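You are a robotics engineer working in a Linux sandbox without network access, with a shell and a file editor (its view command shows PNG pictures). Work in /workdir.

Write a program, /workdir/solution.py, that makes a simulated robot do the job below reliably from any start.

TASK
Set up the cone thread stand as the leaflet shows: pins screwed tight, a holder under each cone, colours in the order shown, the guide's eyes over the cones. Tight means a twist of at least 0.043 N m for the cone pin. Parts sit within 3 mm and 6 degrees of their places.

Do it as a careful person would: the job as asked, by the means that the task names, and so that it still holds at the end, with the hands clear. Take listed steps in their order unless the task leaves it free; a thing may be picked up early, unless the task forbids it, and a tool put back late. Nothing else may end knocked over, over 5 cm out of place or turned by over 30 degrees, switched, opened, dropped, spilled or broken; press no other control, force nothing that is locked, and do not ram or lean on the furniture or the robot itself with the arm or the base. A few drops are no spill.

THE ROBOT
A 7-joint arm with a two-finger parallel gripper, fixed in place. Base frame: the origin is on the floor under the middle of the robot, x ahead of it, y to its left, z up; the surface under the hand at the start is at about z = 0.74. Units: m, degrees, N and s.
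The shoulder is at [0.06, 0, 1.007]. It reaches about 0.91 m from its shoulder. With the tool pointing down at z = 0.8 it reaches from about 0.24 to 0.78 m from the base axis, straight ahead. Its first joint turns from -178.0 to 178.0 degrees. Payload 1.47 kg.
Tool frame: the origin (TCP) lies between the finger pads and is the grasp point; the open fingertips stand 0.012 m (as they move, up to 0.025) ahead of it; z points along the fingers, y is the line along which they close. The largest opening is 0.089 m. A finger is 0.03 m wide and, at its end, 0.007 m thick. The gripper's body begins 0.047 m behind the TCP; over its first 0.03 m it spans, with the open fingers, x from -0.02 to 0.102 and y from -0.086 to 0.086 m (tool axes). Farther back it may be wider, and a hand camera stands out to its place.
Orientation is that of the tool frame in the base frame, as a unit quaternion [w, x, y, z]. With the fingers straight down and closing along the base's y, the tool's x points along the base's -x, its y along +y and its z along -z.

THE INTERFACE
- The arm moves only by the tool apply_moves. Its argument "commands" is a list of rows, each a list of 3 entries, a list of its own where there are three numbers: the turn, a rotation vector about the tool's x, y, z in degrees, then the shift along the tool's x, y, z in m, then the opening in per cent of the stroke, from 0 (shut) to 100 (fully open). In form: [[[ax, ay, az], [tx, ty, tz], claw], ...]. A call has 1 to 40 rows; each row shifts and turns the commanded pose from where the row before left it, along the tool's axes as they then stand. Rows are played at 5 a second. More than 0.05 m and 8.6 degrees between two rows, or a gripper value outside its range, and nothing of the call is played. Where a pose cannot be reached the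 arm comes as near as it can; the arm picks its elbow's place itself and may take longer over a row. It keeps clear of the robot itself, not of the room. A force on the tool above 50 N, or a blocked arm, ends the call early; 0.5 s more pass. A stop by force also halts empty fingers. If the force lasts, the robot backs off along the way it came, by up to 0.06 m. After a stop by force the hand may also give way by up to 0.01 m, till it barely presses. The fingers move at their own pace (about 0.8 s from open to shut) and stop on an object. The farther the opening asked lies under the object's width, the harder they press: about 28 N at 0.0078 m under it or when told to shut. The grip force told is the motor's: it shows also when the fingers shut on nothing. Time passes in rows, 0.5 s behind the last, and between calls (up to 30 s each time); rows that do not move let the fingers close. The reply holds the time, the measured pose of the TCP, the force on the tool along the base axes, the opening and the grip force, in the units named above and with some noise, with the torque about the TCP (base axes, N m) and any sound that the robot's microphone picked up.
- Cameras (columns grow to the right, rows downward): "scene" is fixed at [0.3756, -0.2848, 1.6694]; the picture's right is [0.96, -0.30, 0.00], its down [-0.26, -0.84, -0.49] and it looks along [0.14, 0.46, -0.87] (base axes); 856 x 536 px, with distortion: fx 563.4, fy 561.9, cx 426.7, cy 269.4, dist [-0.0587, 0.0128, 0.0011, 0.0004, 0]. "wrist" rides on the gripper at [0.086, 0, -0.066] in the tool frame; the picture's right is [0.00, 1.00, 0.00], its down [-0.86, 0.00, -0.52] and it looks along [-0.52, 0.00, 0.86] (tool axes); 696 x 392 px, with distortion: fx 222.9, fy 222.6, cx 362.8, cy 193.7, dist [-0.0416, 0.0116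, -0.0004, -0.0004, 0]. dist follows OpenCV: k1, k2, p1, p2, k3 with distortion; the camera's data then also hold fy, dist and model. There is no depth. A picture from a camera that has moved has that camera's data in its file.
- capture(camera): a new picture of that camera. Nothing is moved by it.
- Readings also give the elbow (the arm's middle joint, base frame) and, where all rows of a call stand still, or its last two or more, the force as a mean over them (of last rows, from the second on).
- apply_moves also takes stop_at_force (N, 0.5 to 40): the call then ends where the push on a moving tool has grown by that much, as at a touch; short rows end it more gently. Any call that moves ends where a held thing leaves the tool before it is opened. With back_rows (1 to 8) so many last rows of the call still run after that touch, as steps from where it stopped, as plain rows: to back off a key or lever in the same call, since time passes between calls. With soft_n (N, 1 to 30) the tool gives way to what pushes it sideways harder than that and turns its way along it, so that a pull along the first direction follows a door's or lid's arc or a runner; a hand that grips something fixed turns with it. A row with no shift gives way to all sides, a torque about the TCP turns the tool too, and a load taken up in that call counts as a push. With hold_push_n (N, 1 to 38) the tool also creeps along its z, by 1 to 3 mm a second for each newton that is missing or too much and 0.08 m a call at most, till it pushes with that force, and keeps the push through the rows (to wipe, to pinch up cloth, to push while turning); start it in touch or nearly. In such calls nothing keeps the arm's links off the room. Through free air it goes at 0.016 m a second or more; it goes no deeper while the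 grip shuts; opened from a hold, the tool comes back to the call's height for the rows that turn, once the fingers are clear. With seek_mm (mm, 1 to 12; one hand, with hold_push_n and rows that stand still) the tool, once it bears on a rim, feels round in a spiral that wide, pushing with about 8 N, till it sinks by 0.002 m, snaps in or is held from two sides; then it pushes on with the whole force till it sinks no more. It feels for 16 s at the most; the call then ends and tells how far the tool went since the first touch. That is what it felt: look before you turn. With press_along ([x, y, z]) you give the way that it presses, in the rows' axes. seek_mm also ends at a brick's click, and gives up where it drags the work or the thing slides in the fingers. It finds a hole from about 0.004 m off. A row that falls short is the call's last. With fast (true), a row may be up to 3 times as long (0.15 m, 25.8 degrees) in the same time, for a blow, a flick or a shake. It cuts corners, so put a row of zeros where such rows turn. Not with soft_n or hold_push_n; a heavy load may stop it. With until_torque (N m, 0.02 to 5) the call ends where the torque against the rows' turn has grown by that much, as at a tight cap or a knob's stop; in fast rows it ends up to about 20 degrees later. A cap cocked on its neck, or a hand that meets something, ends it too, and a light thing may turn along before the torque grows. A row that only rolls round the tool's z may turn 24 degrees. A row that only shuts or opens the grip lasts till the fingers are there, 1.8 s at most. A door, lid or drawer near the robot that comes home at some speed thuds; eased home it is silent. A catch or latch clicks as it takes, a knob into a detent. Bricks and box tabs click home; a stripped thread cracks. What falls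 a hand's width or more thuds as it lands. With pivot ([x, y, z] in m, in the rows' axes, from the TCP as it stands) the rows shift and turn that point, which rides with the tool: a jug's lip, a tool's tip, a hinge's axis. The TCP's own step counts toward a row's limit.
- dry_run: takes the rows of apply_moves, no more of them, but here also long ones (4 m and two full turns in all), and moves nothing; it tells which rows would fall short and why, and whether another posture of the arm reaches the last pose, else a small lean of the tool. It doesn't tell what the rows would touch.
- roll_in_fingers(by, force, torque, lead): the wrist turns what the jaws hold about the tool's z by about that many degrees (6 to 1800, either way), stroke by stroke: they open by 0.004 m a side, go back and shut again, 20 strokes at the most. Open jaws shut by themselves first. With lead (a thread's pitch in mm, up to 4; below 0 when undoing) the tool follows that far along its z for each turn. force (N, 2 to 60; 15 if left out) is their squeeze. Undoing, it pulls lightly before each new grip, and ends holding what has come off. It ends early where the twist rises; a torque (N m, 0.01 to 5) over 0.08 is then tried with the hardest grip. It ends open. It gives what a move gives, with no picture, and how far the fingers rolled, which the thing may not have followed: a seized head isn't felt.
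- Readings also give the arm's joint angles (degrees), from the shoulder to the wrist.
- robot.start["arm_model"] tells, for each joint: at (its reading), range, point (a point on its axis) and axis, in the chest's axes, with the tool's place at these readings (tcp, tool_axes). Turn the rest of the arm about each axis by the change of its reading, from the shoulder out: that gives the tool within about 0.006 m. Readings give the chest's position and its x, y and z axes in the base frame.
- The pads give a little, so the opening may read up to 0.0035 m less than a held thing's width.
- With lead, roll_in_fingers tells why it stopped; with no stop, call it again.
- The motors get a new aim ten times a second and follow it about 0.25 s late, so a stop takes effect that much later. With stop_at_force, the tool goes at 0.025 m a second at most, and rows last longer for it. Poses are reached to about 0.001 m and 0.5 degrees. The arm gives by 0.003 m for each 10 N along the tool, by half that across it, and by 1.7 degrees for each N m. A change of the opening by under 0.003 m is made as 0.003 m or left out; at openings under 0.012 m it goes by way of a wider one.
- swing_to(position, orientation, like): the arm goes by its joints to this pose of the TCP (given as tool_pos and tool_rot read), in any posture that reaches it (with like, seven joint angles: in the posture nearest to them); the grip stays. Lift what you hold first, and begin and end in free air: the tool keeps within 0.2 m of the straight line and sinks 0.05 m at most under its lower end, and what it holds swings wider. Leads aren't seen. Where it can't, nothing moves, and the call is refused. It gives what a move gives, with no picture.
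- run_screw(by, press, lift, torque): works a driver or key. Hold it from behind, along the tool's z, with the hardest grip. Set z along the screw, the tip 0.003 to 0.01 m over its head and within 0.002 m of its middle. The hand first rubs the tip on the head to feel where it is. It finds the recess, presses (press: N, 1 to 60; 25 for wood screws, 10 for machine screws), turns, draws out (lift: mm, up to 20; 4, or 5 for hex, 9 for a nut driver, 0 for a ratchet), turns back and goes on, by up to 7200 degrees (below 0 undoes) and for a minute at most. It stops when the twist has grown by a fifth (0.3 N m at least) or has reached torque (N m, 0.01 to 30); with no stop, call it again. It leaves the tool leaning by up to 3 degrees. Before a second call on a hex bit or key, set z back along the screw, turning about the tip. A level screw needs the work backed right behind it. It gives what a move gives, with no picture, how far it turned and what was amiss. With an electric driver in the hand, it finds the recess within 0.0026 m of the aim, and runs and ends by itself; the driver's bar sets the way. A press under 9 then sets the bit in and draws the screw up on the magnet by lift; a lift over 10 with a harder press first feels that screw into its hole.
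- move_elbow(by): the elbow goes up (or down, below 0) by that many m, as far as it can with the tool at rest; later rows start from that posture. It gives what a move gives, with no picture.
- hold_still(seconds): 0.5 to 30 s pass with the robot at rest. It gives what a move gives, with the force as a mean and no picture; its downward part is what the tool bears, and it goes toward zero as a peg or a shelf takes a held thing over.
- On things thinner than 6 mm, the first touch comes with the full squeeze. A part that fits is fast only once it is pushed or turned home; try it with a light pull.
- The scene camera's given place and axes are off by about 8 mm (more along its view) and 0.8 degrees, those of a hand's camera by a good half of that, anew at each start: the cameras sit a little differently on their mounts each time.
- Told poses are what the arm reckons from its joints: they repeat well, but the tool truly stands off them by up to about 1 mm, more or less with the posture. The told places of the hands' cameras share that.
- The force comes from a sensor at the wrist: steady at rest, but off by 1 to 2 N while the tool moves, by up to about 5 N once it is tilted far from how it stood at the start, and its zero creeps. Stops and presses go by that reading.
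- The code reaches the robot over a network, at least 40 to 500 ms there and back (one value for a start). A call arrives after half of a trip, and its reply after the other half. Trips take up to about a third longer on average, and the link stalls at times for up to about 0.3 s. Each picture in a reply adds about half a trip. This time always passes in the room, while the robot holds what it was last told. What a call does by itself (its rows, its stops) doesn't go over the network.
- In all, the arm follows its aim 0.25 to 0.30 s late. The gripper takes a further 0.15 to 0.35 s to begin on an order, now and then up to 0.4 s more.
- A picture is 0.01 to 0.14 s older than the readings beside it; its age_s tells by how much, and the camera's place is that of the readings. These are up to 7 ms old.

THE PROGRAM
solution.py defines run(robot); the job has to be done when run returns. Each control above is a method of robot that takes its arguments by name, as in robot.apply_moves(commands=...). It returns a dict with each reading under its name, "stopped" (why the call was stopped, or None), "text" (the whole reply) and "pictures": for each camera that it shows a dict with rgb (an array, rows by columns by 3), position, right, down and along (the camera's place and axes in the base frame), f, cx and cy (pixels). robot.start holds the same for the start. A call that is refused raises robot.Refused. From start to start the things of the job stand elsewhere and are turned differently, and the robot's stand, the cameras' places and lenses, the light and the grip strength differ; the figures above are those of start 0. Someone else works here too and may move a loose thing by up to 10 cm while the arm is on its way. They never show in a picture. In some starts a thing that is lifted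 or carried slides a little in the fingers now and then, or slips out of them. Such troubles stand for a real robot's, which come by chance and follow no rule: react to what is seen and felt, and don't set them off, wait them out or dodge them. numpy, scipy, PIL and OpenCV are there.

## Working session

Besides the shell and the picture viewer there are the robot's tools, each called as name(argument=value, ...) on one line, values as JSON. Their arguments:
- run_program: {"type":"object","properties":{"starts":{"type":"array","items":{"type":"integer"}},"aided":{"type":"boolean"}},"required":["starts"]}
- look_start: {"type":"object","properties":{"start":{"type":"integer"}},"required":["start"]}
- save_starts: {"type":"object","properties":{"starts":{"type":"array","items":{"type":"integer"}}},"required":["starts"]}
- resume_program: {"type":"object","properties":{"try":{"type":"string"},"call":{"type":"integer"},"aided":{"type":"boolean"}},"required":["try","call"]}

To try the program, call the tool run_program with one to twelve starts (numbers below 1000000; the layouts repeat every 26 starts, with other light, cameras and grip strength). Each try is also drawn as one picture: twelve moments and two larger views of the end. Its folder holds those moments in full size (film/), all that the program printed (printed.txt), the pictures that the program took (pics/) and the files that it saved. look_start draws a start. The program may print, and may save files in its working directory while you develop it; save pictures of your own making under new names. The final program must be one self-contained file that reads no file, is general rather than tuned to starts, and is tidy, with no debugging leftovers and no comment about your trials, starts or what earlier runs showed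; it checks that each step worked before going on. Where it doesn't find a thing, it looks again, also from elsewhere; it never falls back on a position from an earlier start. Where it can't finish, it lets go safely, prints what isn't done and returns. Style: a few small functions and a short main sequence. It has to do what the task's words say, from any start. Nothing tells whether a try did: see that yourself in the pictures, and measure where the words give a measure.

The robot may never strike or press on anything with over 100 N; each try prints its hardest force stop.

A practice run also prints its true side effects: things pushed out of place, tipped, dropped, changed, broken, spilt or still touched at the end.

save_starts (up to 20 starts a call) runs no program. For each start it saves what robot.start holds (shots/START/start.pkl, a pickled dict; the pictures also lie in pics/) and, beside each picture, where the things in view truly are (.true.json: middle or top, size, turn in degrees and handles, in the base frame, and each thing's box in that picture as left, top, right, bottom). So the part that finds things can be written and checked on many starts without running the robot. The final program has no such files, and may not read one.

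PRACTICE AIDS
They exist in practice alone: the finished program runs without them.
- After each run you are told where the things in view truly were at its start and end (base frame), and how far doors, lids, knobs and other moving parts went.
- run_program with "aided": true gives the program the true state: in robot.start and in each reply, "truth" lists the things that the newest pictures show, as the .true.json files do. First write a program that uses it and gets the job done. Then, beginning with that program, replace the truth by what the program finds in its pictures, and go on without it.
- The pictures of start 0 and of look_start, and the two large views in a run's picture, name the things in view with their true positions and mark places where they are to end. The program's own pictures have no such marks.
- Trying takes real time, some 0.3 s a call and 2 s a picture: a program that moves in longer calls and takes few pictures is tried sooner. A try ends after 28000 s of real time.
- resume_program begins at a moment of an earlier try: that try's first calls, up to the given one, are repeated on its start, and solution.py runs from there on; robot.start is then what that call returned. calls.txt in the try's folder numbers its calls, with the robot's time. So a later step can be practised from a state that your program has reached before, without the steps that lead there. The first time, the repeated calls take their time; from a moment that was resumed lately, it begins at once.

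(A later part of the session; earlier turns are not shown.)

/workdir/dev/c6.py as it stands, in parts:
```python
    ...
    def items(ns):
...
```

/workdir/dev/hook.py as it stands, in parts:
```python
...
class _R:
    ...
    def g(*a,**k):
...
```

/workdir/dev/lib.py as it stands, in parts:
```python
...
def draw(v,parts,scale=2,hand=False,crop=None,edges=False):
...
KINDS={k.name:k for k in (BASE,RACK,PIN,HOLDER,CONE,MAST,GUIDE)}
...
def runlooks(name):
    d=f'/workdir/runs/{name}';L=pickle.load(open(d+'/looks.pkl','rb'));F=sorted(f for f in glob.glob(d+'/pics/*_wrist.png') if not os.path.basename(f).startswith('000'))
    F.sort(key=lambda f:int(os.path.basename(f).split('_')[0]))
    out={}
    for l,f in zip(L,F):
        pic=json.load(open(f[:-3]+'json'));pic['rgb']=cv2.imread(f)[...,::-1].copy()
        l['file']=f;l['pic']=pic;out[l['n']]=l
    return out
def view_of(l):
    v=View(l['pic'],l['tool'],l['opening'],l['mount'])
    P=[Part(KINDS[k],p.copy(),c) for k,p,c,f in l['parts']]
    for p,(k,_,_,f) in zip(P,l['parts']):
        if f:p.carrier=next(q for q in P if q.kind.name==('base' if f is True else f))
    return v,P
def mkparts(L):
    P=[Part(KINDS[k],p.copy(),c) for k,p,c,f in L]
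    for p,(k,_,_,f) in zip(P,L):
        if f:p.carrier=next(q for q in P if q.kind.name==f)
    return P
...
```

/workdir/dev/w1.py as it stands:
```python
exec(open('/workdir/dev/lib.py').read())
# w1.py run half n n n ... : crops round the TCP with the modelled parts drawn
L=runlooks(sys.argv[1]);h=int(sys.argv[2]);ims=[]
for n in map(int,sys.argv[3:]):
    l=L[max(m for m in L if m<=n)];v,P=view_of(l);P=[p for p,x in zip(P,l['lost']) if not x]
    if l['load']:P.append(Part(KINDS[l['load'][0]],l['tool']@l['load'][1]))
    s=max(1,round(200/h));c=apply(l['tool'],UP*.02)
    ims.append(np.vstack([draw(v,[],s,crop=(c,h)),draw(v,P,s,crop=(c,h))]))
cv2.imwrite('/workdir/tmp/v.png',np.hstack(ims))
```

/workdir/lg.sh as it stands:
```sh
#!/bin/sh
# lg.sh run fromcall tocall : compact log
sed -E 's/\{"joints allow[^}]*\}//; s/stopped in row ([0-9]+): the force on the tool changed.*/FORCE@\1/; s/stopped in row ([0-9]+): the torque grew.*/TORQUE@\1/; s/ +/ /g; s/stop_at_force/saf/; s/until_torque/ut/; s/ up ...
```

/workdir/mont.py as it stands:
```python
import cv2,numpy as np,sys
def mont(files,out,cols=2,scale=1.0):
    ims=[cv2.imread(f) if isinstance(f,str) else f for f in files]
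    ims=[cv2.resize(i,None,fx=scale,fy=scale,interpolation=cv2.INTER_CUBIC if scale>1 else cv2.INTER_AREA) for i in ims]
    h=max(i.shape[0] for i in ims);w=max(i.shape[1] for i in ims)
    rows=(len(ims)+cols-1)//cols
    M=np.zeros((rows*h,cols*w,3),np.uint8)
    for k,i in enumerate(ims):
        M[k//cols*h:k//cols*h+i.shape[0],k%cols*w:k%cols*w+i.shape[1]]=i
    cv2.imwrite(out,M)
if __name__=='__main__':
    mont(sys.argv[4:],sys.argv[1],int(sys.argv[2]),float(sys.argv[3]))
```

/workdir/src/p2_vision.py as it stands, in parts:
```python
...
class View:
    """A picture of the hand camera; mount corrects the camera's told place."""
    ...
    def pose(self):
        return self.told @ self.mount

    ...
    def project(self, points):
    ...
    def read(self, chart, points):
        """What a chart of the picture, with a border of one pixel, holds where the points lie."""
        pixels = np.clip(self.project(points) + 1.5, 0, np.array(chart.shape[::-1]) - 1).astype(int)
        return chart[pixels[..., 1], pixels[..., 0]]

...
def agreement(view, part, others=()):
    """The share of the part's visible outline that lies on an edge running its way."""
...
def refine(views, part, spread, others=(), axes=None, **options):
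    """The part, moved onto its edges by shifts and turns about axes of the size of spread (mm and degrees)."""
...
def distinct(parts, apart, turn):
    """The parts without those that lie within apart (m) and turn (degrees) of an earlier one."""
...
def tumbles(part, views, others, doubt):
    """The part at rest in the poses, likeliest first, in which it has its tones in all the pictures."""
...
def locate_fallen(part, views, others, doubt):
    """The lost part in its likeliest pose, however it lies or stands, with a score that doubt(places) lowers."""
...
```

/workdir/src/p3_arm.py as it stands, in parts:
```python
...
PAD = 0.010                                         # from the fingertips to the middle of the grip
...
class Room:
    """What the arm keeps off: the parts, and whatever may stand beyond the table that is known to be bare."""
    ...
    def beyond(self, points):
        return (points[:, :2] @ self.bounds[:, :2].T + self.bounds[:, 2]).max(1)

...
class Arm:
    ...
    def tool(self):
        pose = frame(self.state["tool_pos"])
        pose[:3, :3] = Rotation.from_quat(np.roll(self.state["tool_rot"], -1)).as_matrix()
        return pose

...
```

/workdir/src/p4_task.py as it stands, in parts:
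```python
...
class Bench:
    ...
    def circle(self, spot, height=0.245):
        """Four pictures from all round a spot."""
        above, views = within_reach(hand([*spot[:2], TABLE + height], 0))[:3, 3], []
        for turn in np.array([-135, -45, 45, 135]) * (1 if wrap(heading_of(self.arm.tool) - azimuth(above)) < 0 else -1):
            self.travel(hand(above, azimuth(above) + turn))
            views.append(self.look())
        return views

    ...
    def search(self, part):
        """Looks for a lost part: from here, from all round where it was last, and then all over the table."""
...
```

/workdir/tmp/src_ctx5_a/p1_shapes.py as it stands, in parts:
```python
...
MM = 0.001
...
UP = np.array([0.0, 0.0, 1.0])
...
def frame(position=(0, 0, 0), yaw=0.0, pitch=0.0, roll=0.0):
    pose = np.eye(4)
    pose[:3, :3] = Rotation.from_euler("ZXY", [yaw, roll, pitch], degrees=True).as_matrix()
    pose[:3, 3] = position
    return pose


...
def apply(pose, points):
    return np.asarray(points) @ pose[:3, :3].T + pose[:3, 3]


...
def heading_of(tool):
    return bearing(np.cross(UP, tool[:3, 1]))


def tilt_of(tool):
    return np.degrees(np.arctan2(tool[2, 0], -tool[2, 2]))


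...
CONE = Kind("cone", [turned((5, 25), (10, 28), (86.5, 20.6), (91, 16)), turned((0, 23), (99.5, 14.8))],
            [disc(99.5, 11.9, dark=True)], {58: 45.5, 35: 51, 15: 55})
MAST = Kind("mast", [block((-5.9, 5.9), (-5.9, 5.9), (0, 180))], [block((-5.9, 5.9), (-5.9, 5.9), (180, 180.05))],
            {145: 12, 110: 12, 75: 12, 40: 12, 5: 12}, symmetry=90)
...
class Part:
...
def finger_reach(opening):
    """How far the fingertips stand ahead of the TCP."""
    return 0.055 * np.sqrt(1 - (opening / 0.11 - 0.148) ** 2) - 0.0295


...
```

```bash
cd /workdir && ./lg.sh 029_start14 485 560 200 | grep -vE "^ *\S+ \S+ +\. (1[0-9]|move_)|review \. \." | cut -c1-180 | head -50; ./lg.sh 029_start14 0 60 900 | grep "mount"; python3 - <<'E'
exec(open('/workdir/dev/lib.py').read())
L=runlooks('029_start14')
ims=[]
for n in (323,326,329,332,335,338,341,344):
    l=L[max(m for m in L if m<=n)];v,P=view_of(l)
    im=draw(v,[],1);u=v.project(np.array([.888,.369,.76]));cv2.circle(im,tuple(int(x) for x in u),18,(0,0,255),1);ims.append(im)
cv2.imwrite('/workdir/tmp/v.png',np.vstack([np.hstack(ims[i:i+2]) for i in range(0,8,2)]))
E
```

```text
 968.0 #485 -> [] cpu7.4
 968.0 #485 -> holder[ 429.9 -101.9 775.4] y59.5 up172 LOST score 0.28 mid [ 428.8 -103.9 758.4] [] cpu10.0
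 968.0 #485 scan holder[651.3 176.3 886. ] y15.9 LOST [ 596.9 -310. 740. ]
 998.1 #501 -> [] cpu5.4
 998.1 #501 -> holder[647.6 175.7 737.1] y-88.3 up8 LOST score -0.02 mid [647.6 173.3 754. ] [] cpu6.8
 998.1 #501 -> holder[ 429.9 -101.9 775.4] y59.5 up172 None
 998.1 #501 next_leg holder[ 429.9 -101.9 775.4] y59.5 up172 place[659.8 296.8 758. ]
 998.1 #501 -> ['grip(turn150 t45 L11 o67 s0 c8.3)', 'place[ 550. -253.9 763.3] table up106 y-150'] cpu12.1
 998.1 #501 take holder[ 429.9 -101.9 775.4] y59.5 up172 grip(turn150 t45 L11 o67 s0 c8.3)
 998.1 #501 reach_round holder[ 429.9 -101.9 775.4] y59.5 up172 grip(turn150 t45 L11 o67 s0 c8.3)
 998.1 #503 . 40 [ 429.7 -115.7 858.2] h89.1 t44.9 r4 F [ 0.3 3. -0.6] M0.040 w66.6 g0 J-17,16,-20,122,38,81,-145 e24 
1026.4 #504 . 3 [ 429.1 -115.7 825.2] h89.0 t44.8 r4 F [ 0.1 3. -0.6] M0.040 w66.6 g0 J-18,20,-19,122,40,77,-148 e30 
1027.7 #505 review .
1027.7 #505 -> ['purplecone[430.7 -92.2 740. ] y0.0 by 4'] cpu1.0
1027.7 #506 . 3 [ 429.2 -115.5 820.7] h89.5 t45.3 r4 F [ 0.2 3.2 -0.5] M0.040 w66.6 g0 J-18,21,-19,122,40,78,-149 e31 
1030.1 #507 . 4 {'saf': 8} [ 430.2 -115.3 770.7] h89.5 t45.0 r3 F [ 0.4 3.2 -0.7] M0.060 w66.6 g0 J-19,28,-17,122,43,72,-154 e36 
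1033.2 #508 . 1 [ 430. -114.9 770.8] h89.5 t45.1 r4 F [ 0.3 3.3 -0.8] M0.040 w52.4 g27 J-19,28,-17,122,44,72,-154 e37 
1035.2 #509 . 5 [ 429.8 -114.3 800.5] h89.3 t45.0 r4 F [ 0.3 3.2 -1.8] M0.050 w52.4 g28 J-19,23,-18,122,42,75,-151 e32 
1036.8 #509 set_down place[ 550. -253.9 763.3] table up106 y-150
1036.8 #509 aim place[ 550. -253.9 763.3] table up106 y-150
1036.8 #511 . 21 [ 542. -258.2 803.2] h29.9 t-22.6 F [ 0.3 0.3 -0.5] M0.010 w52.4 g28 J0,40,-27,94,-1,64,-52 e61 
1043.7 #513 check_load
1043.7 #513 -> load moved [0. 0. 0.] lean 105.8 y0.0 [0.08, 0.19, 0.0, 0.19, 0.0, 0.15, 0.0, 0.0, 0.0, 0.0] [] est mid [ 536. -262.2 788.6]
1043.7 #513 -> [ 550. -253.9 763.3] h-150.0 t74.0 cpu1.1
1043.7 #513 lower [ 542. -258.5 773.5] h30.0 t-22.4 0.030
1043.7 #514 . 4 [ 541.5 -258.3 804.1] h30.1 t-22.1 F [ 0.5 0. -0.8] M-0.010 w52.4 g27 J-7,37,-18,94,-8,64,-49 e39 
1045.6 #515 . 3 {'saf': 4} [ 542.4 -258.6 799.9] h30.0 t-22.4 F [ 0.7 0.4 -0.7] M0.000 w52.4 g28 J-7,38,-18,94,-8,63,-48 e39 
1048.2 #516 -> 23.6
1048.2 #516 let_go
1048.2 #517 . 1 [ 542.3 -259.1 797.2] h30.0 t-22.4 F [0.5 0. 0.4] M-0.010 w66.3 g0 J-7,38,-18,94,-8,63,-48 e40 
1049.5 #518 . 4 [ 542.5 -258.2 852.7] h29.9 t-22.5 F [0.4 0.2 0.5] M0.000 w66.3 g0 J-7,34,-18,92,-8,70,-49 e35 
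1051.0 #518 search holder[ 550. -253.9 763.3] y-150.0 up106 LOST
1051.0 #519 -> [] cpu0.1
1051.0 #519 scan holder[ 550. -253.9 763.3] y-150.0 up106 LOST [ 535.7 -262.1 758.5]
1068.1 #531 -> [] cpu5.9
1068.1 #531 -> holder[ 572.1 -118.3 776.8] y56.6 up119 LOST score 0.25 mid [ 563.8 -130.8 768.4] [] cpu10.7
1068.1 #531 scan holder[ 550. -253.9 763.3] y-150.0 up106 LOST [ 596.9 -310. 740. ]
1068.1 #533 . 6 [ 597.9 -309.7 985.4] h-164.9 t-0.1 F [0.8 0.5 0.6] M0.000 w88.4 g0 J-8,34,-32,72,17,78,126 e48 
1094.5 #544 -> [] cpu5.7
1094.5 #544 -> holder[ 578.3 -218.2 764.3] y125.8 up108 LOST score 0.18 mid [ 587.8 -231.4 758.9] [] cpu9.5
1094.5 #544 scan holder[ 550. -253.9 763.3] y-150.0 up106 LOST [ 406.4 -200. 740. ]
1122.6 #559 -> ['orangecone[476.2 33.9 740. ] y0.0 by 3'] cpu6.7
1122.6 #559 -> holder[ 541.1 -239. 747.3] y141.5 up18 LOST score 0.10 mid [ 536.9 -235.7 763.6] [] cpu9.5
1122.6 #559 scan holder[ 550. -253.9 763.3] y-150.0 up106 LOST [460. 0. 740.]
 39.0 #29 -> mount [ 4. 3.6 -3.4] base[577.8 303.7 740. ] y162.1; rack[529. 174.8 740. ] y-0.0 up0; creamcone[ 563.2 -103.5 740. ] y0.0 up0; purplecone[429.4 -89.7 740. ] y0.0 up0; orangecone[474. 32.4 740. ] y0.0 up0; holder[638.3 -13.4 740. ] y0.0 up0; holder[ 635.9 -333.8 740. ] y0.0 up0; holder[ 394.5 -271.7 740. ] y0.0 up0; guide[389.5 78.9 740. ] y-91.1 up0; pin[459. 174.9 744. ] y-0.0 up0; pin[504. 174.9 744. ] y-0.0 up0; pin[549. 174.8 744. ] y-0.0 up0; mast[599. 174.8 744. ] y-0.0 up0
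```

View /workdir/tmp/v.png

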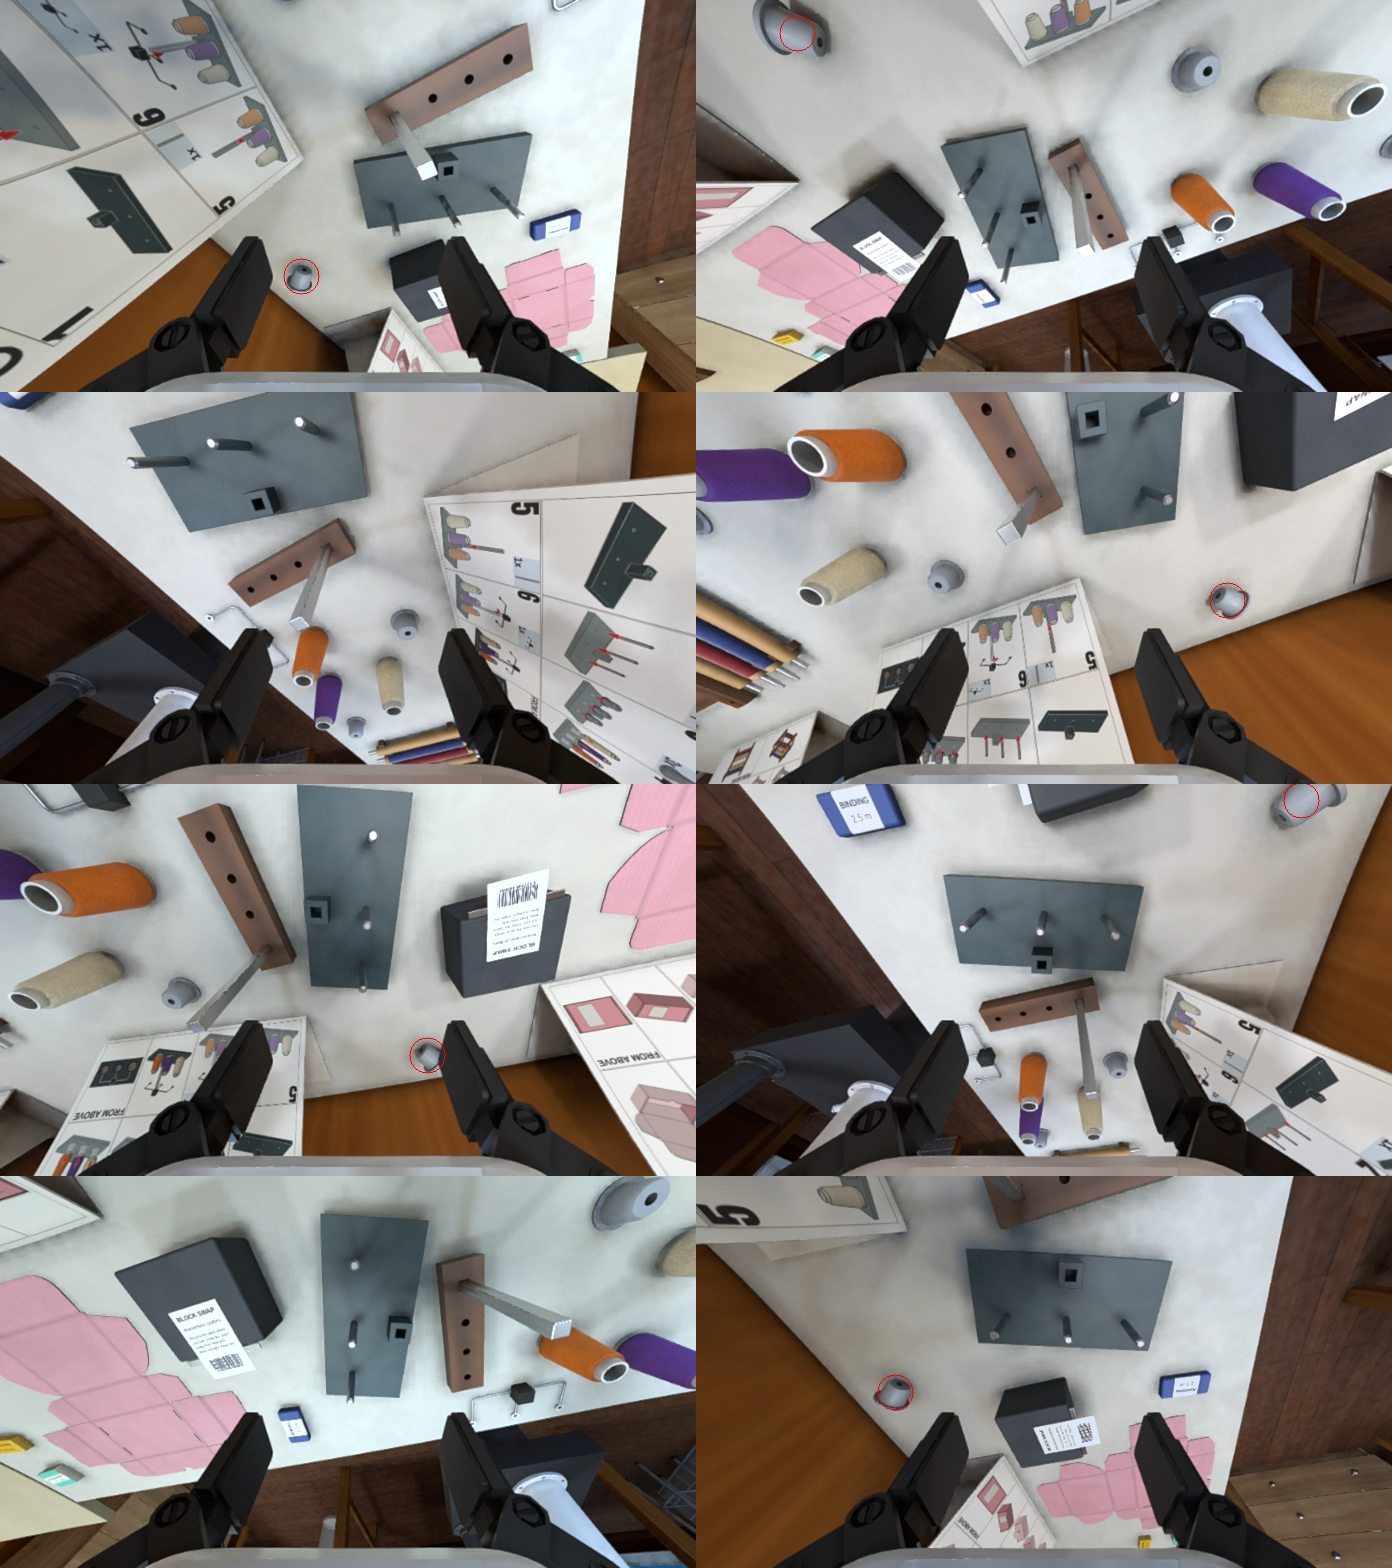

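```bash
cd /workdir && python3 - <<'E'
import glob,re,numpy as np,collections
S=collections.defaultdict(list)
for f in sorted(glob.glob('runs/02[6-9]_*/log.txt')):
    L=open(f).read().split('\n');cur=None
    for i,l in enumerate(L):
        m=re.search(r' fit (\w+) ',l)
        if m:cur=m.group(1)
        m=re.search(r'#(\d+) +confirm (base|rack)\[ *([-\d.]+) +([-\d.]+).*y([-\d.]+)',l)
        if m:
            n=re.search(r'-> \w+\[ *([-\d.]+) +([-\d.]+).*y([-\d.]+)( up0)? ([\d.]+)',L[i+1])
            if n:
                d=np.hypot(float(n.group(1))-float(m.group(3)),float(n.group(2))-float(m.group(4)));dy=float(n.group(3))-float(m.group(5));s=float(n.group(5))
                S[cur,m.group(2)].append((s,d,abs(dy)))
                if s<.55 or d>3: print(f.split('/')[1],m.group(1),cur,m.group(2),s,round(d,1),round(dy,1))
            else: print(f.split('/')[1],m.group(1),cur,m.group(2),L[i+1][-50:])
for k,v in S.items():
    v=np.array(v);print(k,len(v),'score',np.percentile(v[:,0],[0,10,50]).round(2),'move',np.percentile(v[:,1],[50,90,100]).round(1),'yaw',np.percentile(v[:,2],[50,90,100]).round(1))
E
grep -hoE "'(base|rack)[^']*by [0-9]+'" runs/02[6-9]_*/log.txt | grep -oE "^'[a-z]+|by [0-9]+" | paste - - | sort | uniq -c | sort -k4 -n | head -30
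```

```text
027_start9 746 guide base 0.54 1.3 -0.1
029_start11 442 guide base 0.42 7.5 0.1
029_start11 445 guide base 45     !! TROUBLE the base isn't where it was 0.35
029_start16 32 pin rack 0.99 3.0 0.4
029_start16 218 pin base 0.91 3.1 -0.1
029_start16 229 pin base 0.85 3.0 0.1
('pin', 'rack') 51 score [0.62 0.74 0.96] move [0.7 1.3 3. ] yaw [0.1 0.2 0.4]
('pin', 'base') 105 score [0.68 0.75 0.86] move [0.8 1.8 3.1] yaw [0.  0.1 0.3]
('holder', 'base') 48 score [0.57 0.64 0.86] move [0.6 1.  1.9] yaw [0.1 0.2 0.2]
('cone', 'base') 48 score [0.58 0.71 0.84] move [0.3 0.7 1.6] yaw [0.  0.1 0.9]
('mast', 'rack') 16 score [0.59 0.68 0.86] move [1.  2.1 2.3] yaw [0.  0.2 1.9]
('mast', 'base') 17 score [0.59 0.64 0.75] move [0.6 1.3 1.6] yaw [0.1 0.5 1.1]
('guide', 'base') 19 score [0.42 0.57 0.69] move [0.7 1.6 7.5] yaw [0.1 0.1 0.2]
      1 'base	by 7
      1 'base	by 17
      1 'base	by 27
      1 'base	by 56
      1 'base	by 68
      1 'base	by 70
      1 'rack	by 83
      1 'base	by 84
      1 'base	by 96
      1 'base	by 100
      1 'base	by 113
      1 'base	by 121
      1 'base	by 149
      2 'base	by 170
      1 'rack	by 178
      1 'base	by 192
      1 'rack	by 195
      1 'rack	by 196
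      1 'rack	by 224
      2 'rack	by 228
      2 'rack	by 229
      2 'rack	by 241
      1 'rack	by 242
      1 'rack	by 278
      1 'base	by 304
      1 'base	by 345
      1 'rack	by 348
      1 'rack	by 446
      1 'base	by 470
      1 'rack	by 500
```

```bash
cd /workdir && python3 dev/w1.py 029_start11 190 442 445; ./lg.sh 029_start11 425 446 200 | grep -vE "review"| cut -c1-200
```

```text
 997.9 #425 . 4 [377. 399.4 977.2] h41.1 t0.1 F [ 0.5 0.5 -1.7] M0.000 w11.9 g28 J29,8,24,106,-4,66,13 e14 
1000.7 #426 . 3 {'saf': 4} [376.4 400.4 973.7] h41.1 t-0.5 F [ 0.9 0.1 -1.6] M0.010 w11.9 g28 J29,8,24,106,-3,66,13 e15 
1002.4 #427 . 20 {'saf': 4} [377.7 399.1 928.6] h41.4 t-0.2 F [ 0.7 0.2 -0.2] M0.000 w11.9 g28 J29,11,24,111,-5,59,14 e19 FORCE@18
1007.1 #427 -> -0.1
1007.1 #427 let_go
1007.1 #428 . 1 [376.9 398.5 928.7] h41.5 t0.4 F [ 0.9 0.2 -0.8] M0.010 w39.9 g0 J29,10,24,112,-5,58,14 e19 
1008.9 #429 . 4 [377.6 398.6 983.6] h41.5 t0.4 F [ 0.8 0.2 -0.8] M-0.010 w39.9 g0 J29,7,24,106,-4,67,13 e13 
1010.7 #429 sits mast[375.2 399.2 758. ] y41.3 LOST
1010.7 #430 -> True 0.92 mast[375.5 399.1 760.8] y42.1 LOST
1010.7 #430 fit guide (0, 41)
1010.7 #430 next_leg guide[173.1 586.4 740. ] y-167.8 place[375.2 399.2 918. ]
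1010.7 #430 -> ['grip(turn180 t0 L7 o54 s0 c2.2)', 'place[375.2 399.2 918. ]'] cpu0.5
1010.7 #430 take guide[173.1 586.4 740. ] y-167.8 grip(turn180 t0 L7 o54 s0 c2.2)
1010.7 #430 reach_round guide[173.1 586.4 740. ] y-167.8 grip(turn180 t0 L7 o54 s0 c2.2)
1010.7 #432 . 15 [171.9 586.4 828.5] h12.4 t-0.4 F [ 1. 0.3 -0.7] M0.010 w53.9 g0 J60,36,24,94,-17,54,77 e51 
1017.1 #433 . move_ 0 {'by': 0.1} [172. 586.3 829. ] h12.4 t-0.4 F [ 0.8 0.3 -1. ] M0.000 w53.9 g0 J69,34,12,94,-8,53,72 e25 {'out of reach, approached as far as the arm can': 'row 1'}
1018.6 #434 -> [] cpu1.3
1018.6 #434 confirm guide[174.6 586.4 740. ] y-167.9
1018.6 #434 -> guide[174.6 586.4 740. ] y-167.9 0.65
1018.6 #435 . 3 [174.3 586.2 821.4] h11.9 t0.0 F [ 0.6 0.2 -0.8] M0.000 w53.9 g0 J69,34,12,95,-8,51,72 e24 
1022.2 #436 . 4 {'saf': 8} [175. 586. 771.9] h11.9 t0.0 F [ 0.8 0.1 -0.9] M0.010 w53.9 g0 J70,39,11,96,-9,46,73 e27 
1025.5 #437 confirm guide[174.6 586.4 740. ] y-167.9 2
1025.5 #437 -> guide[173.9 586.3 740. ] y-167.6 0.44
1025.5 #438 . 1 [175. 586.1 772. ] h11.9 t0.0 F [ 0.7 0.4 -0.9] M0.010 w25.9 g28 J70,39,11,96,-9,46,73 e27 
1028.0 #439 . 5 [175.2 586.5 802.2] h11.9 t0.0 F [ 0.8 0.2 -1. ] M0.010 w25.9 g28 J69,36,12,96,-9,49,72 e26 
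1030.1 #439 set_down place[375.2 399.2 918. ]
1030.1 #439 aim place[375.2 399.2 918. ]
1030.1 #441 . 23 [375. 401.2 988.2] h131.4 t-0.1 F [ 0.7 0.3 -1.1] M0.000 w25.9 g27 J23,8,31,105,-5,68,-76 e18 
1038.2 #442 check_load
1038.2 #442 -> load moved [-0. 0.8 0. ] lean 0.1 y0.5 [0.49, 0.36, 0.35, 0.39, 0.36, 0.37, 0.4, 0.15, 0.07, 0.18] [] est mid [375.7 401.3 969.2]
1038.2 #442 confirm base[344.4 372.2 740. ] y-48.7
1038.2 #442 -> base[339.7 378.1 740. ] y-48.6 0.42
1038.2 #444 . 3 [369.6 404.8 988.1] h131.4 t-0.1 F [ 0.8 0.2 -1.3] M-0.010 w25.9 g28 J23,8,32,105,-5,68,-75 e19 
1042.0 #445 check_load
1042.0 #445 -> load moved [ 0.1 -0.1 -0. ] lean 0.1 y0.6 [0.54, 0.47, 0.45, 0.44, 0.44, 0.15, 0.44, 0.21, 0.19, 0.19] [] est mid [370.4 404.8 969.1]
1042.0 #445 confirm base[339.7 378.1 740. ] y-48.6
1042.0 #445 !! TROUBLE the base isn't where it was 0.35
1042.0 #445 search base[339.7 378.1 740. ] y-48.6 LOST
1042.0 #445 scan base[339.7 378.1 740. ] y-48.6 LOST [339.7 378.1 764. ]
```

View /workdir/tmp/v.png

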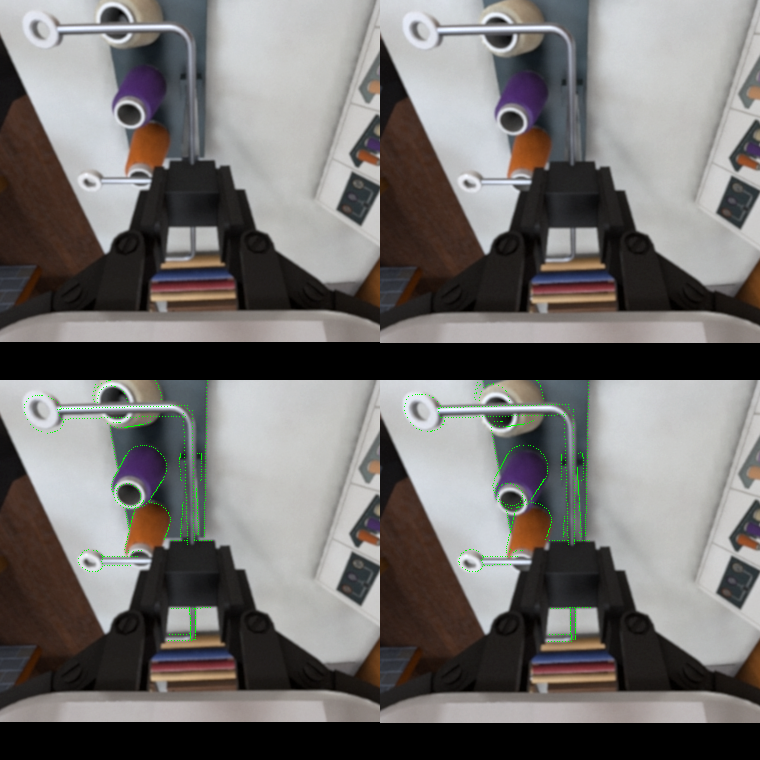

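```bash
cd /workdir && cp -r src tmp/src_ctx6_a && cat > dev/c1.py <<'E'
exec(open('/workdir/dev/lib.py').read())
import re
for d in sorted(glob.glob('/workdir/runs/02[79]_*')):
    r=os.path.basename(d);L=runlooks(r)
    for n,l in L.items():
        if not l['load'] or l['load'][0] not in('guide','mast'):continue
        v,P=view_of(l);base=P[0]
        if l['lost'][0] or norm((v.tool[:3,3]-base.position)[:2])>.08 or not re.search(rf'#{n} +check_load',open(d+'/log.txt').read()):continue
        held=Part(KINDS[l['load'][0]],l['tool']@l['load'][1]);O=[p for p,x in zip(P[1:],l['lost'][1:]) if not x]
        s=f'{r[4:]:8} {n} {held.kind.name:5} t{tilt_of(v.tool):3.0f} a{agreement(v,base,O+[held]):.2f}'
        for R in((3,2,2),(8,5,3,2,2)):
            f=refine([v],base,(5,5,0,0,0,4),O+[held],reaches=R);g=apply(f.pose,[0,.041,0])-apply(base.pose,[0,.041,0])
            s+=f' | {agreement(v,f,O+[held]):.2f} {(g[:2]*1e3).round(1)}'
        s+=' cones %s'%np.round([agreement(v,p,[q for q in O if q is not p]+[held]) for p in O if p.kind is CONE],2)
        if held.kind is MAST:
            others=O+[base];pads = frame(apply(v.tool, UP * (finger_reach(v.opening) - PAD)), heading_of(v.tool))
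            fits = [refine([v], held, (1, 1, 0, 0, 0, 0), others, pads, reaches=(4, 3, 2, 2))]
            for drop, pitch in product((0, 6, 12), (0, -6, 6)):
                slid = replace(held, pose=pads @ frame(-UP * drop * MM, 0, pitch) @ inv(pads) @ held.pose)
                fits.append(refine([v], slid, (3, 1, 4, 0, 4, 0), others, pads))
            sc=[agreement(v,f,others) for f in fits];b=np.argmax(sc[1:])+1
            s+=f'  M {sc[0]:.2f} {sc[b]:.2f} {((fits[b].position-fits[0].position)@pads[:3,:3]*1e3).round(1)}'
        print(s)
E
OMP_NUM_THREADS=1 python3 dev/c1.py
```

```text
start21  463 mast  t 30 a0.76 | 0.80 [-0.7  0.7] | 0.80 [-0.7  0.7] cones [0.75 0.87 0.63]  M 0.48 0.60 [ 3.3 -1.4 -0.5]
start21  510 guide t  0 a0.26 | 0.69 [ 1.9 -0.8] | 0.69 [ 1.9 -0.8] cones [0.45 0.08 0.44]
start3   496 mast  t 30 a0.64 | 0.67 [-1.1 -0.2] | 0.67 [-1.1 -0.2] cones [0.64 0.   0.82]  M 0.96 0.95 [ 0.1  0.  -1.7]
start3   514 guide t 60 a0.71 | 0.74 [ 0.5 -1.2] | 0.74 [ 0.6 -1.2] cones [0.54 0.5  0.31]
start8   435 mast  t 15 a0.88 | 0.89 [-0.  0.] | 0.90 [-0.  0.] cones [0.57 0.8  0.79]  M 0.60 0.69 [-11.6  -1.1  -3.7]
start8   452 guide t 45 a0.96 | 0.96 [-0.2  0. ] | 0.96 [-0.2  0. ] cones [0.73 0.72 0.  ]
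start9   728 mast  t 15 a0.52 | 0.57 [-0.6  0.6] | 0.59 [-0.6  0.6] cones [0.71 0.54 0.59]  M 0.66 0.65 [-0.9  0.4 -7.1]
start9   746 guide t 30 a0.58 | 0.54 [ 0.3 -1.2] | 0.54 [ 0.3 -1.1] cones [0.43 0.54 0.69]
start1   448 mast  t 30 a0.70 | 0.79 [-0.5  0.3] | 0.79 [-0.5  0.3] cones [0.83 0.46 0.8 ]  M 0.69 0.66 [ -2.2  -0.1 -15.5]
start1   467 guide t  0 a0.74 | 0.78 [ 0.8 -0.1] | 0.78 [ 0.8 -0.1] cones [0.4  0.13 0.51]
start10  414 mast  t 15 a0.70 | 0.72 [-0.4  0.4] | 0.72 [-0.4  0.4] cones [0.25 0.75 0.57]  M 0.96 0.94 [-0.1 -0.  -3.5]
start10  432 guide t 30 a0.62 | 0.60 [-0.3 -0. ] | 0.60 [-0.3 -0. ] cones [0.24 0.29 0.49]
start11  424 mast  t  0 a0.67 | 0.67 [-0.4  0.1] | 0.67 [-0.5  0.1] cones [0.65 0.48 0.49]  M 0.78 0.86 [-1.6 -0.  -2.4]
start11  442 guide t -0 a0.59 | 0.59 [0.3 0.2] | 0.47 [-4.8  6. ] cones [0.4  0.83 0.62]
start11  445 guide t -0 a0.62 | 0.63 [-0.   0.4] | 0.35 [-9.7 11.3] cones [0.   0.14 0.  ]
start11  563 guide t  0 a0.62 | 0.64 [ 0.6 -0.1] | 0.65 [ 0.6 -0.1] cones [0.76 0.52 0.48]
start12  419 mast  t 15 a0.79 | 0.85 [-0.8  0.2] | 0.85 [-0.8  0.2] cones [0.77 0.8  0.75]  M 0.78 0.77 [ 3.1  0.2 -0.6]
start12  436 guide t 15 a0.79 | 0.81 [ 0.7 -0.3] | 0.81 [ 0.7 -0.3] cones [0.81 0.3  0.41]
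start12  439 guide t 14 a0.83 | 0.81 [-0.2  0.4] | 0.81 [-0.2  0.4] cones [0.73 0.52 0.35]
start13  434 mast  t 30 a0.66 | 0.66 [-0.1 -0.1] | 0.66 [-0.1 -0.1] cones [0.82 0.27 0.  ]  M 0.82 0.92 [-0.4  0.5 -5.1]
start13  453 guide t 30 a0.64 | 0.70 [-0.2  0.2] | 0.73 [-0.2  0.2] cones [0.81 0.78 0.  ]
start15  429 mast  t 15 a0.82 | 0.82 [-0.  -0.1] | 0.79 [0.6 1.1] cones [0.78 0.61 0.25]  M 0.93 0.97 [-0.2 -0.1 -4.5]
start15  474 mast  t 15 a0.61 | 0.74 [-0.6 -1.5] | 0.74 [-0.6 -1.5] cones [0.57 0.6  0.27]  M 0.90 0.96 [-9.4 -0.4 -2.4]
start15  637 guide t 15 a0.70 | 0.71 [-0.3 -0.1] | 0.71 [-0.3 -0.1] cones [0.73 0.48 0.53]
start16  426 mast  t 15 a0.75 | 0.85 [-1.2  0.2] | 0.85 [-1.2  0.2] cones [0.93 0.32 0.35]  M 0.90 0.92 [ 2.2  0.  -6.2]
start16  443 guide t -0 a0.68 | 0.70 [0.9 0.3] | 0.70 [0.9 0.3] cones [0.21 0.2  0.22]
start2   432 mast  t 30 a0.72 | 0.60 [-1.3  0. ] | 0.60 [-1.3  0. ] cones [0.49 0.56 0.48]  M 0.52 0.55 [ 3.  -0.  -2.8]
start2   449 guide t  0 a0.28 | 0.66 [1.2 0.9] | 0.66 [1.2 0.9] cones [0.32 0.22 0.17]
start4   429 mast  t 15 a0.79 | 0.74 [ 0.3 -0.1] | 0.77 [ 0.3 -0.1] cones [0.8  0.71 0.72]  M 0.72 0.82 [-7.2  0.2 -3.1]
start4   448 guide t 15 a0.59 | 0.58 [-0.6  0.7] | 0.58 [-0.6  0.7] cones [0.38 0.55 0.66]
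start5   448 mast  t 15 a0.80 | 0.80 [-0.1 -0. ] | 0.80 [-0.1 -0. ] cones [0.69 0.76 0.45]  M 0.84 0.90 [ 4.6  0.2 -0.9]
start5   467 guide t 30 a0.61 | 0.59 [0.2 0.3] | 0.59 [0.2 0.3] cones [0.85 0.66 0.  ]
start5   471 guide t 31 a0.60 | 0.62 [-0.  -0.1] | 0.65 [-0.  -0.1] cones [0.84 0.8  0.  ]
start7   490 mast  t 15 a0.86 | 0.87 [-0.5 -0.1] | 0.87 [-0.5 -0.1] cones [0.78 0.8  0.87]  M 0.86 0.94 [-7.2 -0.8 -3.1]
start7   508 guide t 15 a0.88 | 0.90 [0.  0.4] | 0.90 [0.  0.4] cones [0.39 0.64 0.76]
```

```bash
cd /workdir && cat dev/f1.py; cat t2.sh; ls dev
```

```text
exec(open('/workdir/dev/lib.py').read())
np.set_printoptions(precision=1,suppress=True,linewidth=200)
name,n=sys.argv[1],int(sys.argv[2]);kind=KINDS[sys.argv[3]]
L=runlooks(name);N=[m for m in sorted(L) if m<=n][-4:];l=L[N[-1]]
V=[View(L[m]['pic'],L[m]['tool'],L[m]['opening'],L[m]['mount']) for m in N]
P=mkparts(l['parts']);part=next(p for p,x in zip(P,l['lost']) if x and p.kind is kind);O=[p for p,x in zip(P,l['lost']) if not x]
room=Room(O,l['bare']);spot=part.middle
doubt=lambda places:(6*room.beyond(places)).clip(0,0.5)+norm((places-spot)[:,:2],axis=1)
if __name__=='__main__':
    R=tumbles(part,V,O,doubt)
    for r in distinct(R,.02,180)[:4]:print('rough',r.middle*1e3,r.pose[:3,2],round(r.score,2))
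    t=time.time();f=locate_fallen(part,V,O,doubt);print(f.middle*1e3,f.pose[:3,2],f.score,time.time()-t)
    T=[t for t in l['truth'] or [] if kind.name in t['name'].split()[-1]];print(T)
    cv2.imwrite('/workdir/tmp/v.png',np.hstack([draw(v,[f],2,crop=(f.middle,100)) for v in V]))
export OMP_NUM_THREADS=1; (OUT=tmp/a.png python3 dev/t2.py pin mast guide > tmp/o1.txt 2>&1 &  OUT=tmp/b.png python3 dev/t2.py holder cone  > tmp/o2.txt 2>&1; wait); cat tmp/o1.txt tmp/o2.txt | sed 's/\. / /g; s/  */ /g'
a1.py
a2.py
a3.py
c1.py
c2.py
c3.py
c4.py
c5.py
c6.py
collect.py
e_arm.py
e_drop.py
e_peck.py
e_slip.py
e_soft.py
e_stat.py
e_stat2.py
e_tight.py
ed.py
ex1.py
ex2.py
ex3.py
ex4.py
ex_lib.py
f1.py
f2.py
geo.py
h1.py
hook.py
k1.py
k2.py
k3.py
k4.py
k5.py
lib.py
m1.py
m2.py
m3.py
m4.py
m5.py
mkstate.py
p1.py
p2.py
p3.py
r1.py
sim.py
sim2.py
sim3.py
t1.py
t2.py
t3.py
t4.py
t5.py
t6.py
t7.py
truth.py
v1.py
v2.py
v3.py
v4.py
v5.py
v6.py
v7.py
v8.py
w1.py
```

```bash
cd /workdir && export OMP_NUM_THREADS=1; cat > dev/f3.py <<'E'
exec(open('/workdir/dev/lib.py').read())
np.set_printoptions(precision=2,suppress=True,linewidth=200)
name=sys.argv[1];kind=KINDS[sys.argv[2]];L=runlooks(name);ims=[]
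for n in map(int,sys.argv[3:]):
    N=[m for m in sorted(L) if m<=n][-4:];l=L[N[-1]]
    V=[View(L[m]['pic'],L[m]['tool'],L[m]['opening'],L[m]['mount']) for m in N]
    P=mkparts(l['parts']);part=next(p for p,x in zip(P,l['lost']) if x and p.kind is kind);O=[p for p,x in zip(P,l['lost']) if not x]
    room=Room(O,l['bare']);spot=V[0].tool[:3,3]
    for w in (1,.2):
        doubt=lambda places:w*((6*room.beyond(places)).clip(0,0.5)+norm((places-spot)[:,:2],axis=1))
        R=tumbles(part,V,O,doubt)
        for r in distinct(R,.02,180)[:3]:print('  rough',r.middle*1e3,r.pose[:3,2],round(r.score,2))
        f=locate_fallen(part,V,O,doubt);print(n,w,f.middle*1e3,f.pose[:3,2],round(f.score,2))
    ims.append(np.hstack([draw(v,[R[0]],1,crop=(part.middle,130)) for v in V]))
cv2.imwrite('/workdir/tmp/v.png',np.vstack(ims))
E
python3 dev/f3.py 029_start14 holder 332 344 357; python3 dev/f3.py 029_start15 mast 516 529
```

```text
  rough [618.33 157.03 787.4 ] [ 0.01 -0.34  0.94] 0.21
  rough [610.15 181.06 787.91] [ 0.52 -0.83 -0.22] 0.13
  rough [584.84 248.48 781.28] [-0.42 -0.34  0.84] 0.06
332 1 [615.51 161.26 778.7 ] [-0.    0.99  0.15] 0.16
  rough [893.84 376.5  760.58] [-0.58 -0.49 -0.65] 0.62
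  rough [877.87 361.33 769.74] [0.78 0.56 0.29] 0.31
  rough [739.85  20.66 768.76] [-0.49 -0.67  0.55] 0.29
332 0.2 [887.25 368.53 758.59] [-0.75 -0.6  -0.28] 0.71
  rough [575.86 234.89 778.83] [ 0.74 -0.66 -0.12] 0.16
  rough [561.99 264.61 777.58] [-0.87  0.47 -0.11] 0.16
  rough [579.48 218.74 762.81] [ 0.94 -0.19 -0.29] 0.08
344 1 [648.01 181.11 747.62] [-0.04 -0.16  0.99] -0.18
  rough [893.07 375.01 760.25] [-0.51 -0.62 -0.6 ] 0.68
  rough [877.9  364.18 767.55] [-0.19  0.53  0.83] 0.4
  rough [108.64  28.72 758.12] [ 0.25  0.26 -0.93] 0.24
344 0.2 [887.82 368.38 758.69] [-0.75 -0.61 -0.27] 0.63
  rough [635.59 -14.81 762.66] [-0.98 -0.14 -0.11] 0.21
  rough [575.36 -93.88 758.23] [ 0.19  0.92 -0.36] 0.21
  rough [489.98  23.68 758.47] [ 0.28 -0.9  -0.33] 0.11
357 1 [637.55 -13.89 762.15] [0. 0. 1.] 0.3
  rough [575.55 -93.87 759.06] [ 0.1   0.91 -0.39] 0.3
  rough [490.77  24.36 758.92] [ 0.26 -0.89 -0.38] 0.26
  rough [888.6  368.09 768.44] [-0.63  0.53  0.56] 0.25
357 0.2 [887.97 369.57 758.75] [-0.75 -0.61 -0.26] 0.68
  rough [396.01 635.38 847.17] [ 0.1  -0.06  0.99] 0.91
  rough [396.84 608.6  847.1 ] [0.05 0.23 0.97] 0.88
  rough [413.3  622.42 847.71] [-0.1   0.09  0.99] 0.86
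516 1 [394.76 606.29 848.38] [0. 0. 1.] 0.16
  rough [455.54 677.43 827.46] [-0.26 -0.15  0.95] 0.93
  rough [396.9  635.22 846.92] [ 0.1  -0.05  0.99] 0.91
  rough [414.23 622.18 846.12] [-0.1   0.1   0.99] 0.88
516 0.2 [394.76 606.29 848.38] [0. 0. 1.] 0.17
  rough [405.7  620.68 848.22] [ 0.04  0.03 -1.  ] 1.1
529 1 [408.93 620.74 842.16] [0. 0. 1.] 0.33
  rough [405.04 620.   848.28] [-0.04 -0.03  1.  ] 1.16
  rough [451.94 672.42 826.09] [-0.2  -0.3   0.93] 0.99
  rough [391.41 603.04 845.85] [-0.21 -0.19 -0.96] 0.93
529 0.2 [408.94 620.74 841.98] [0. 0. 1.] 0.35
```

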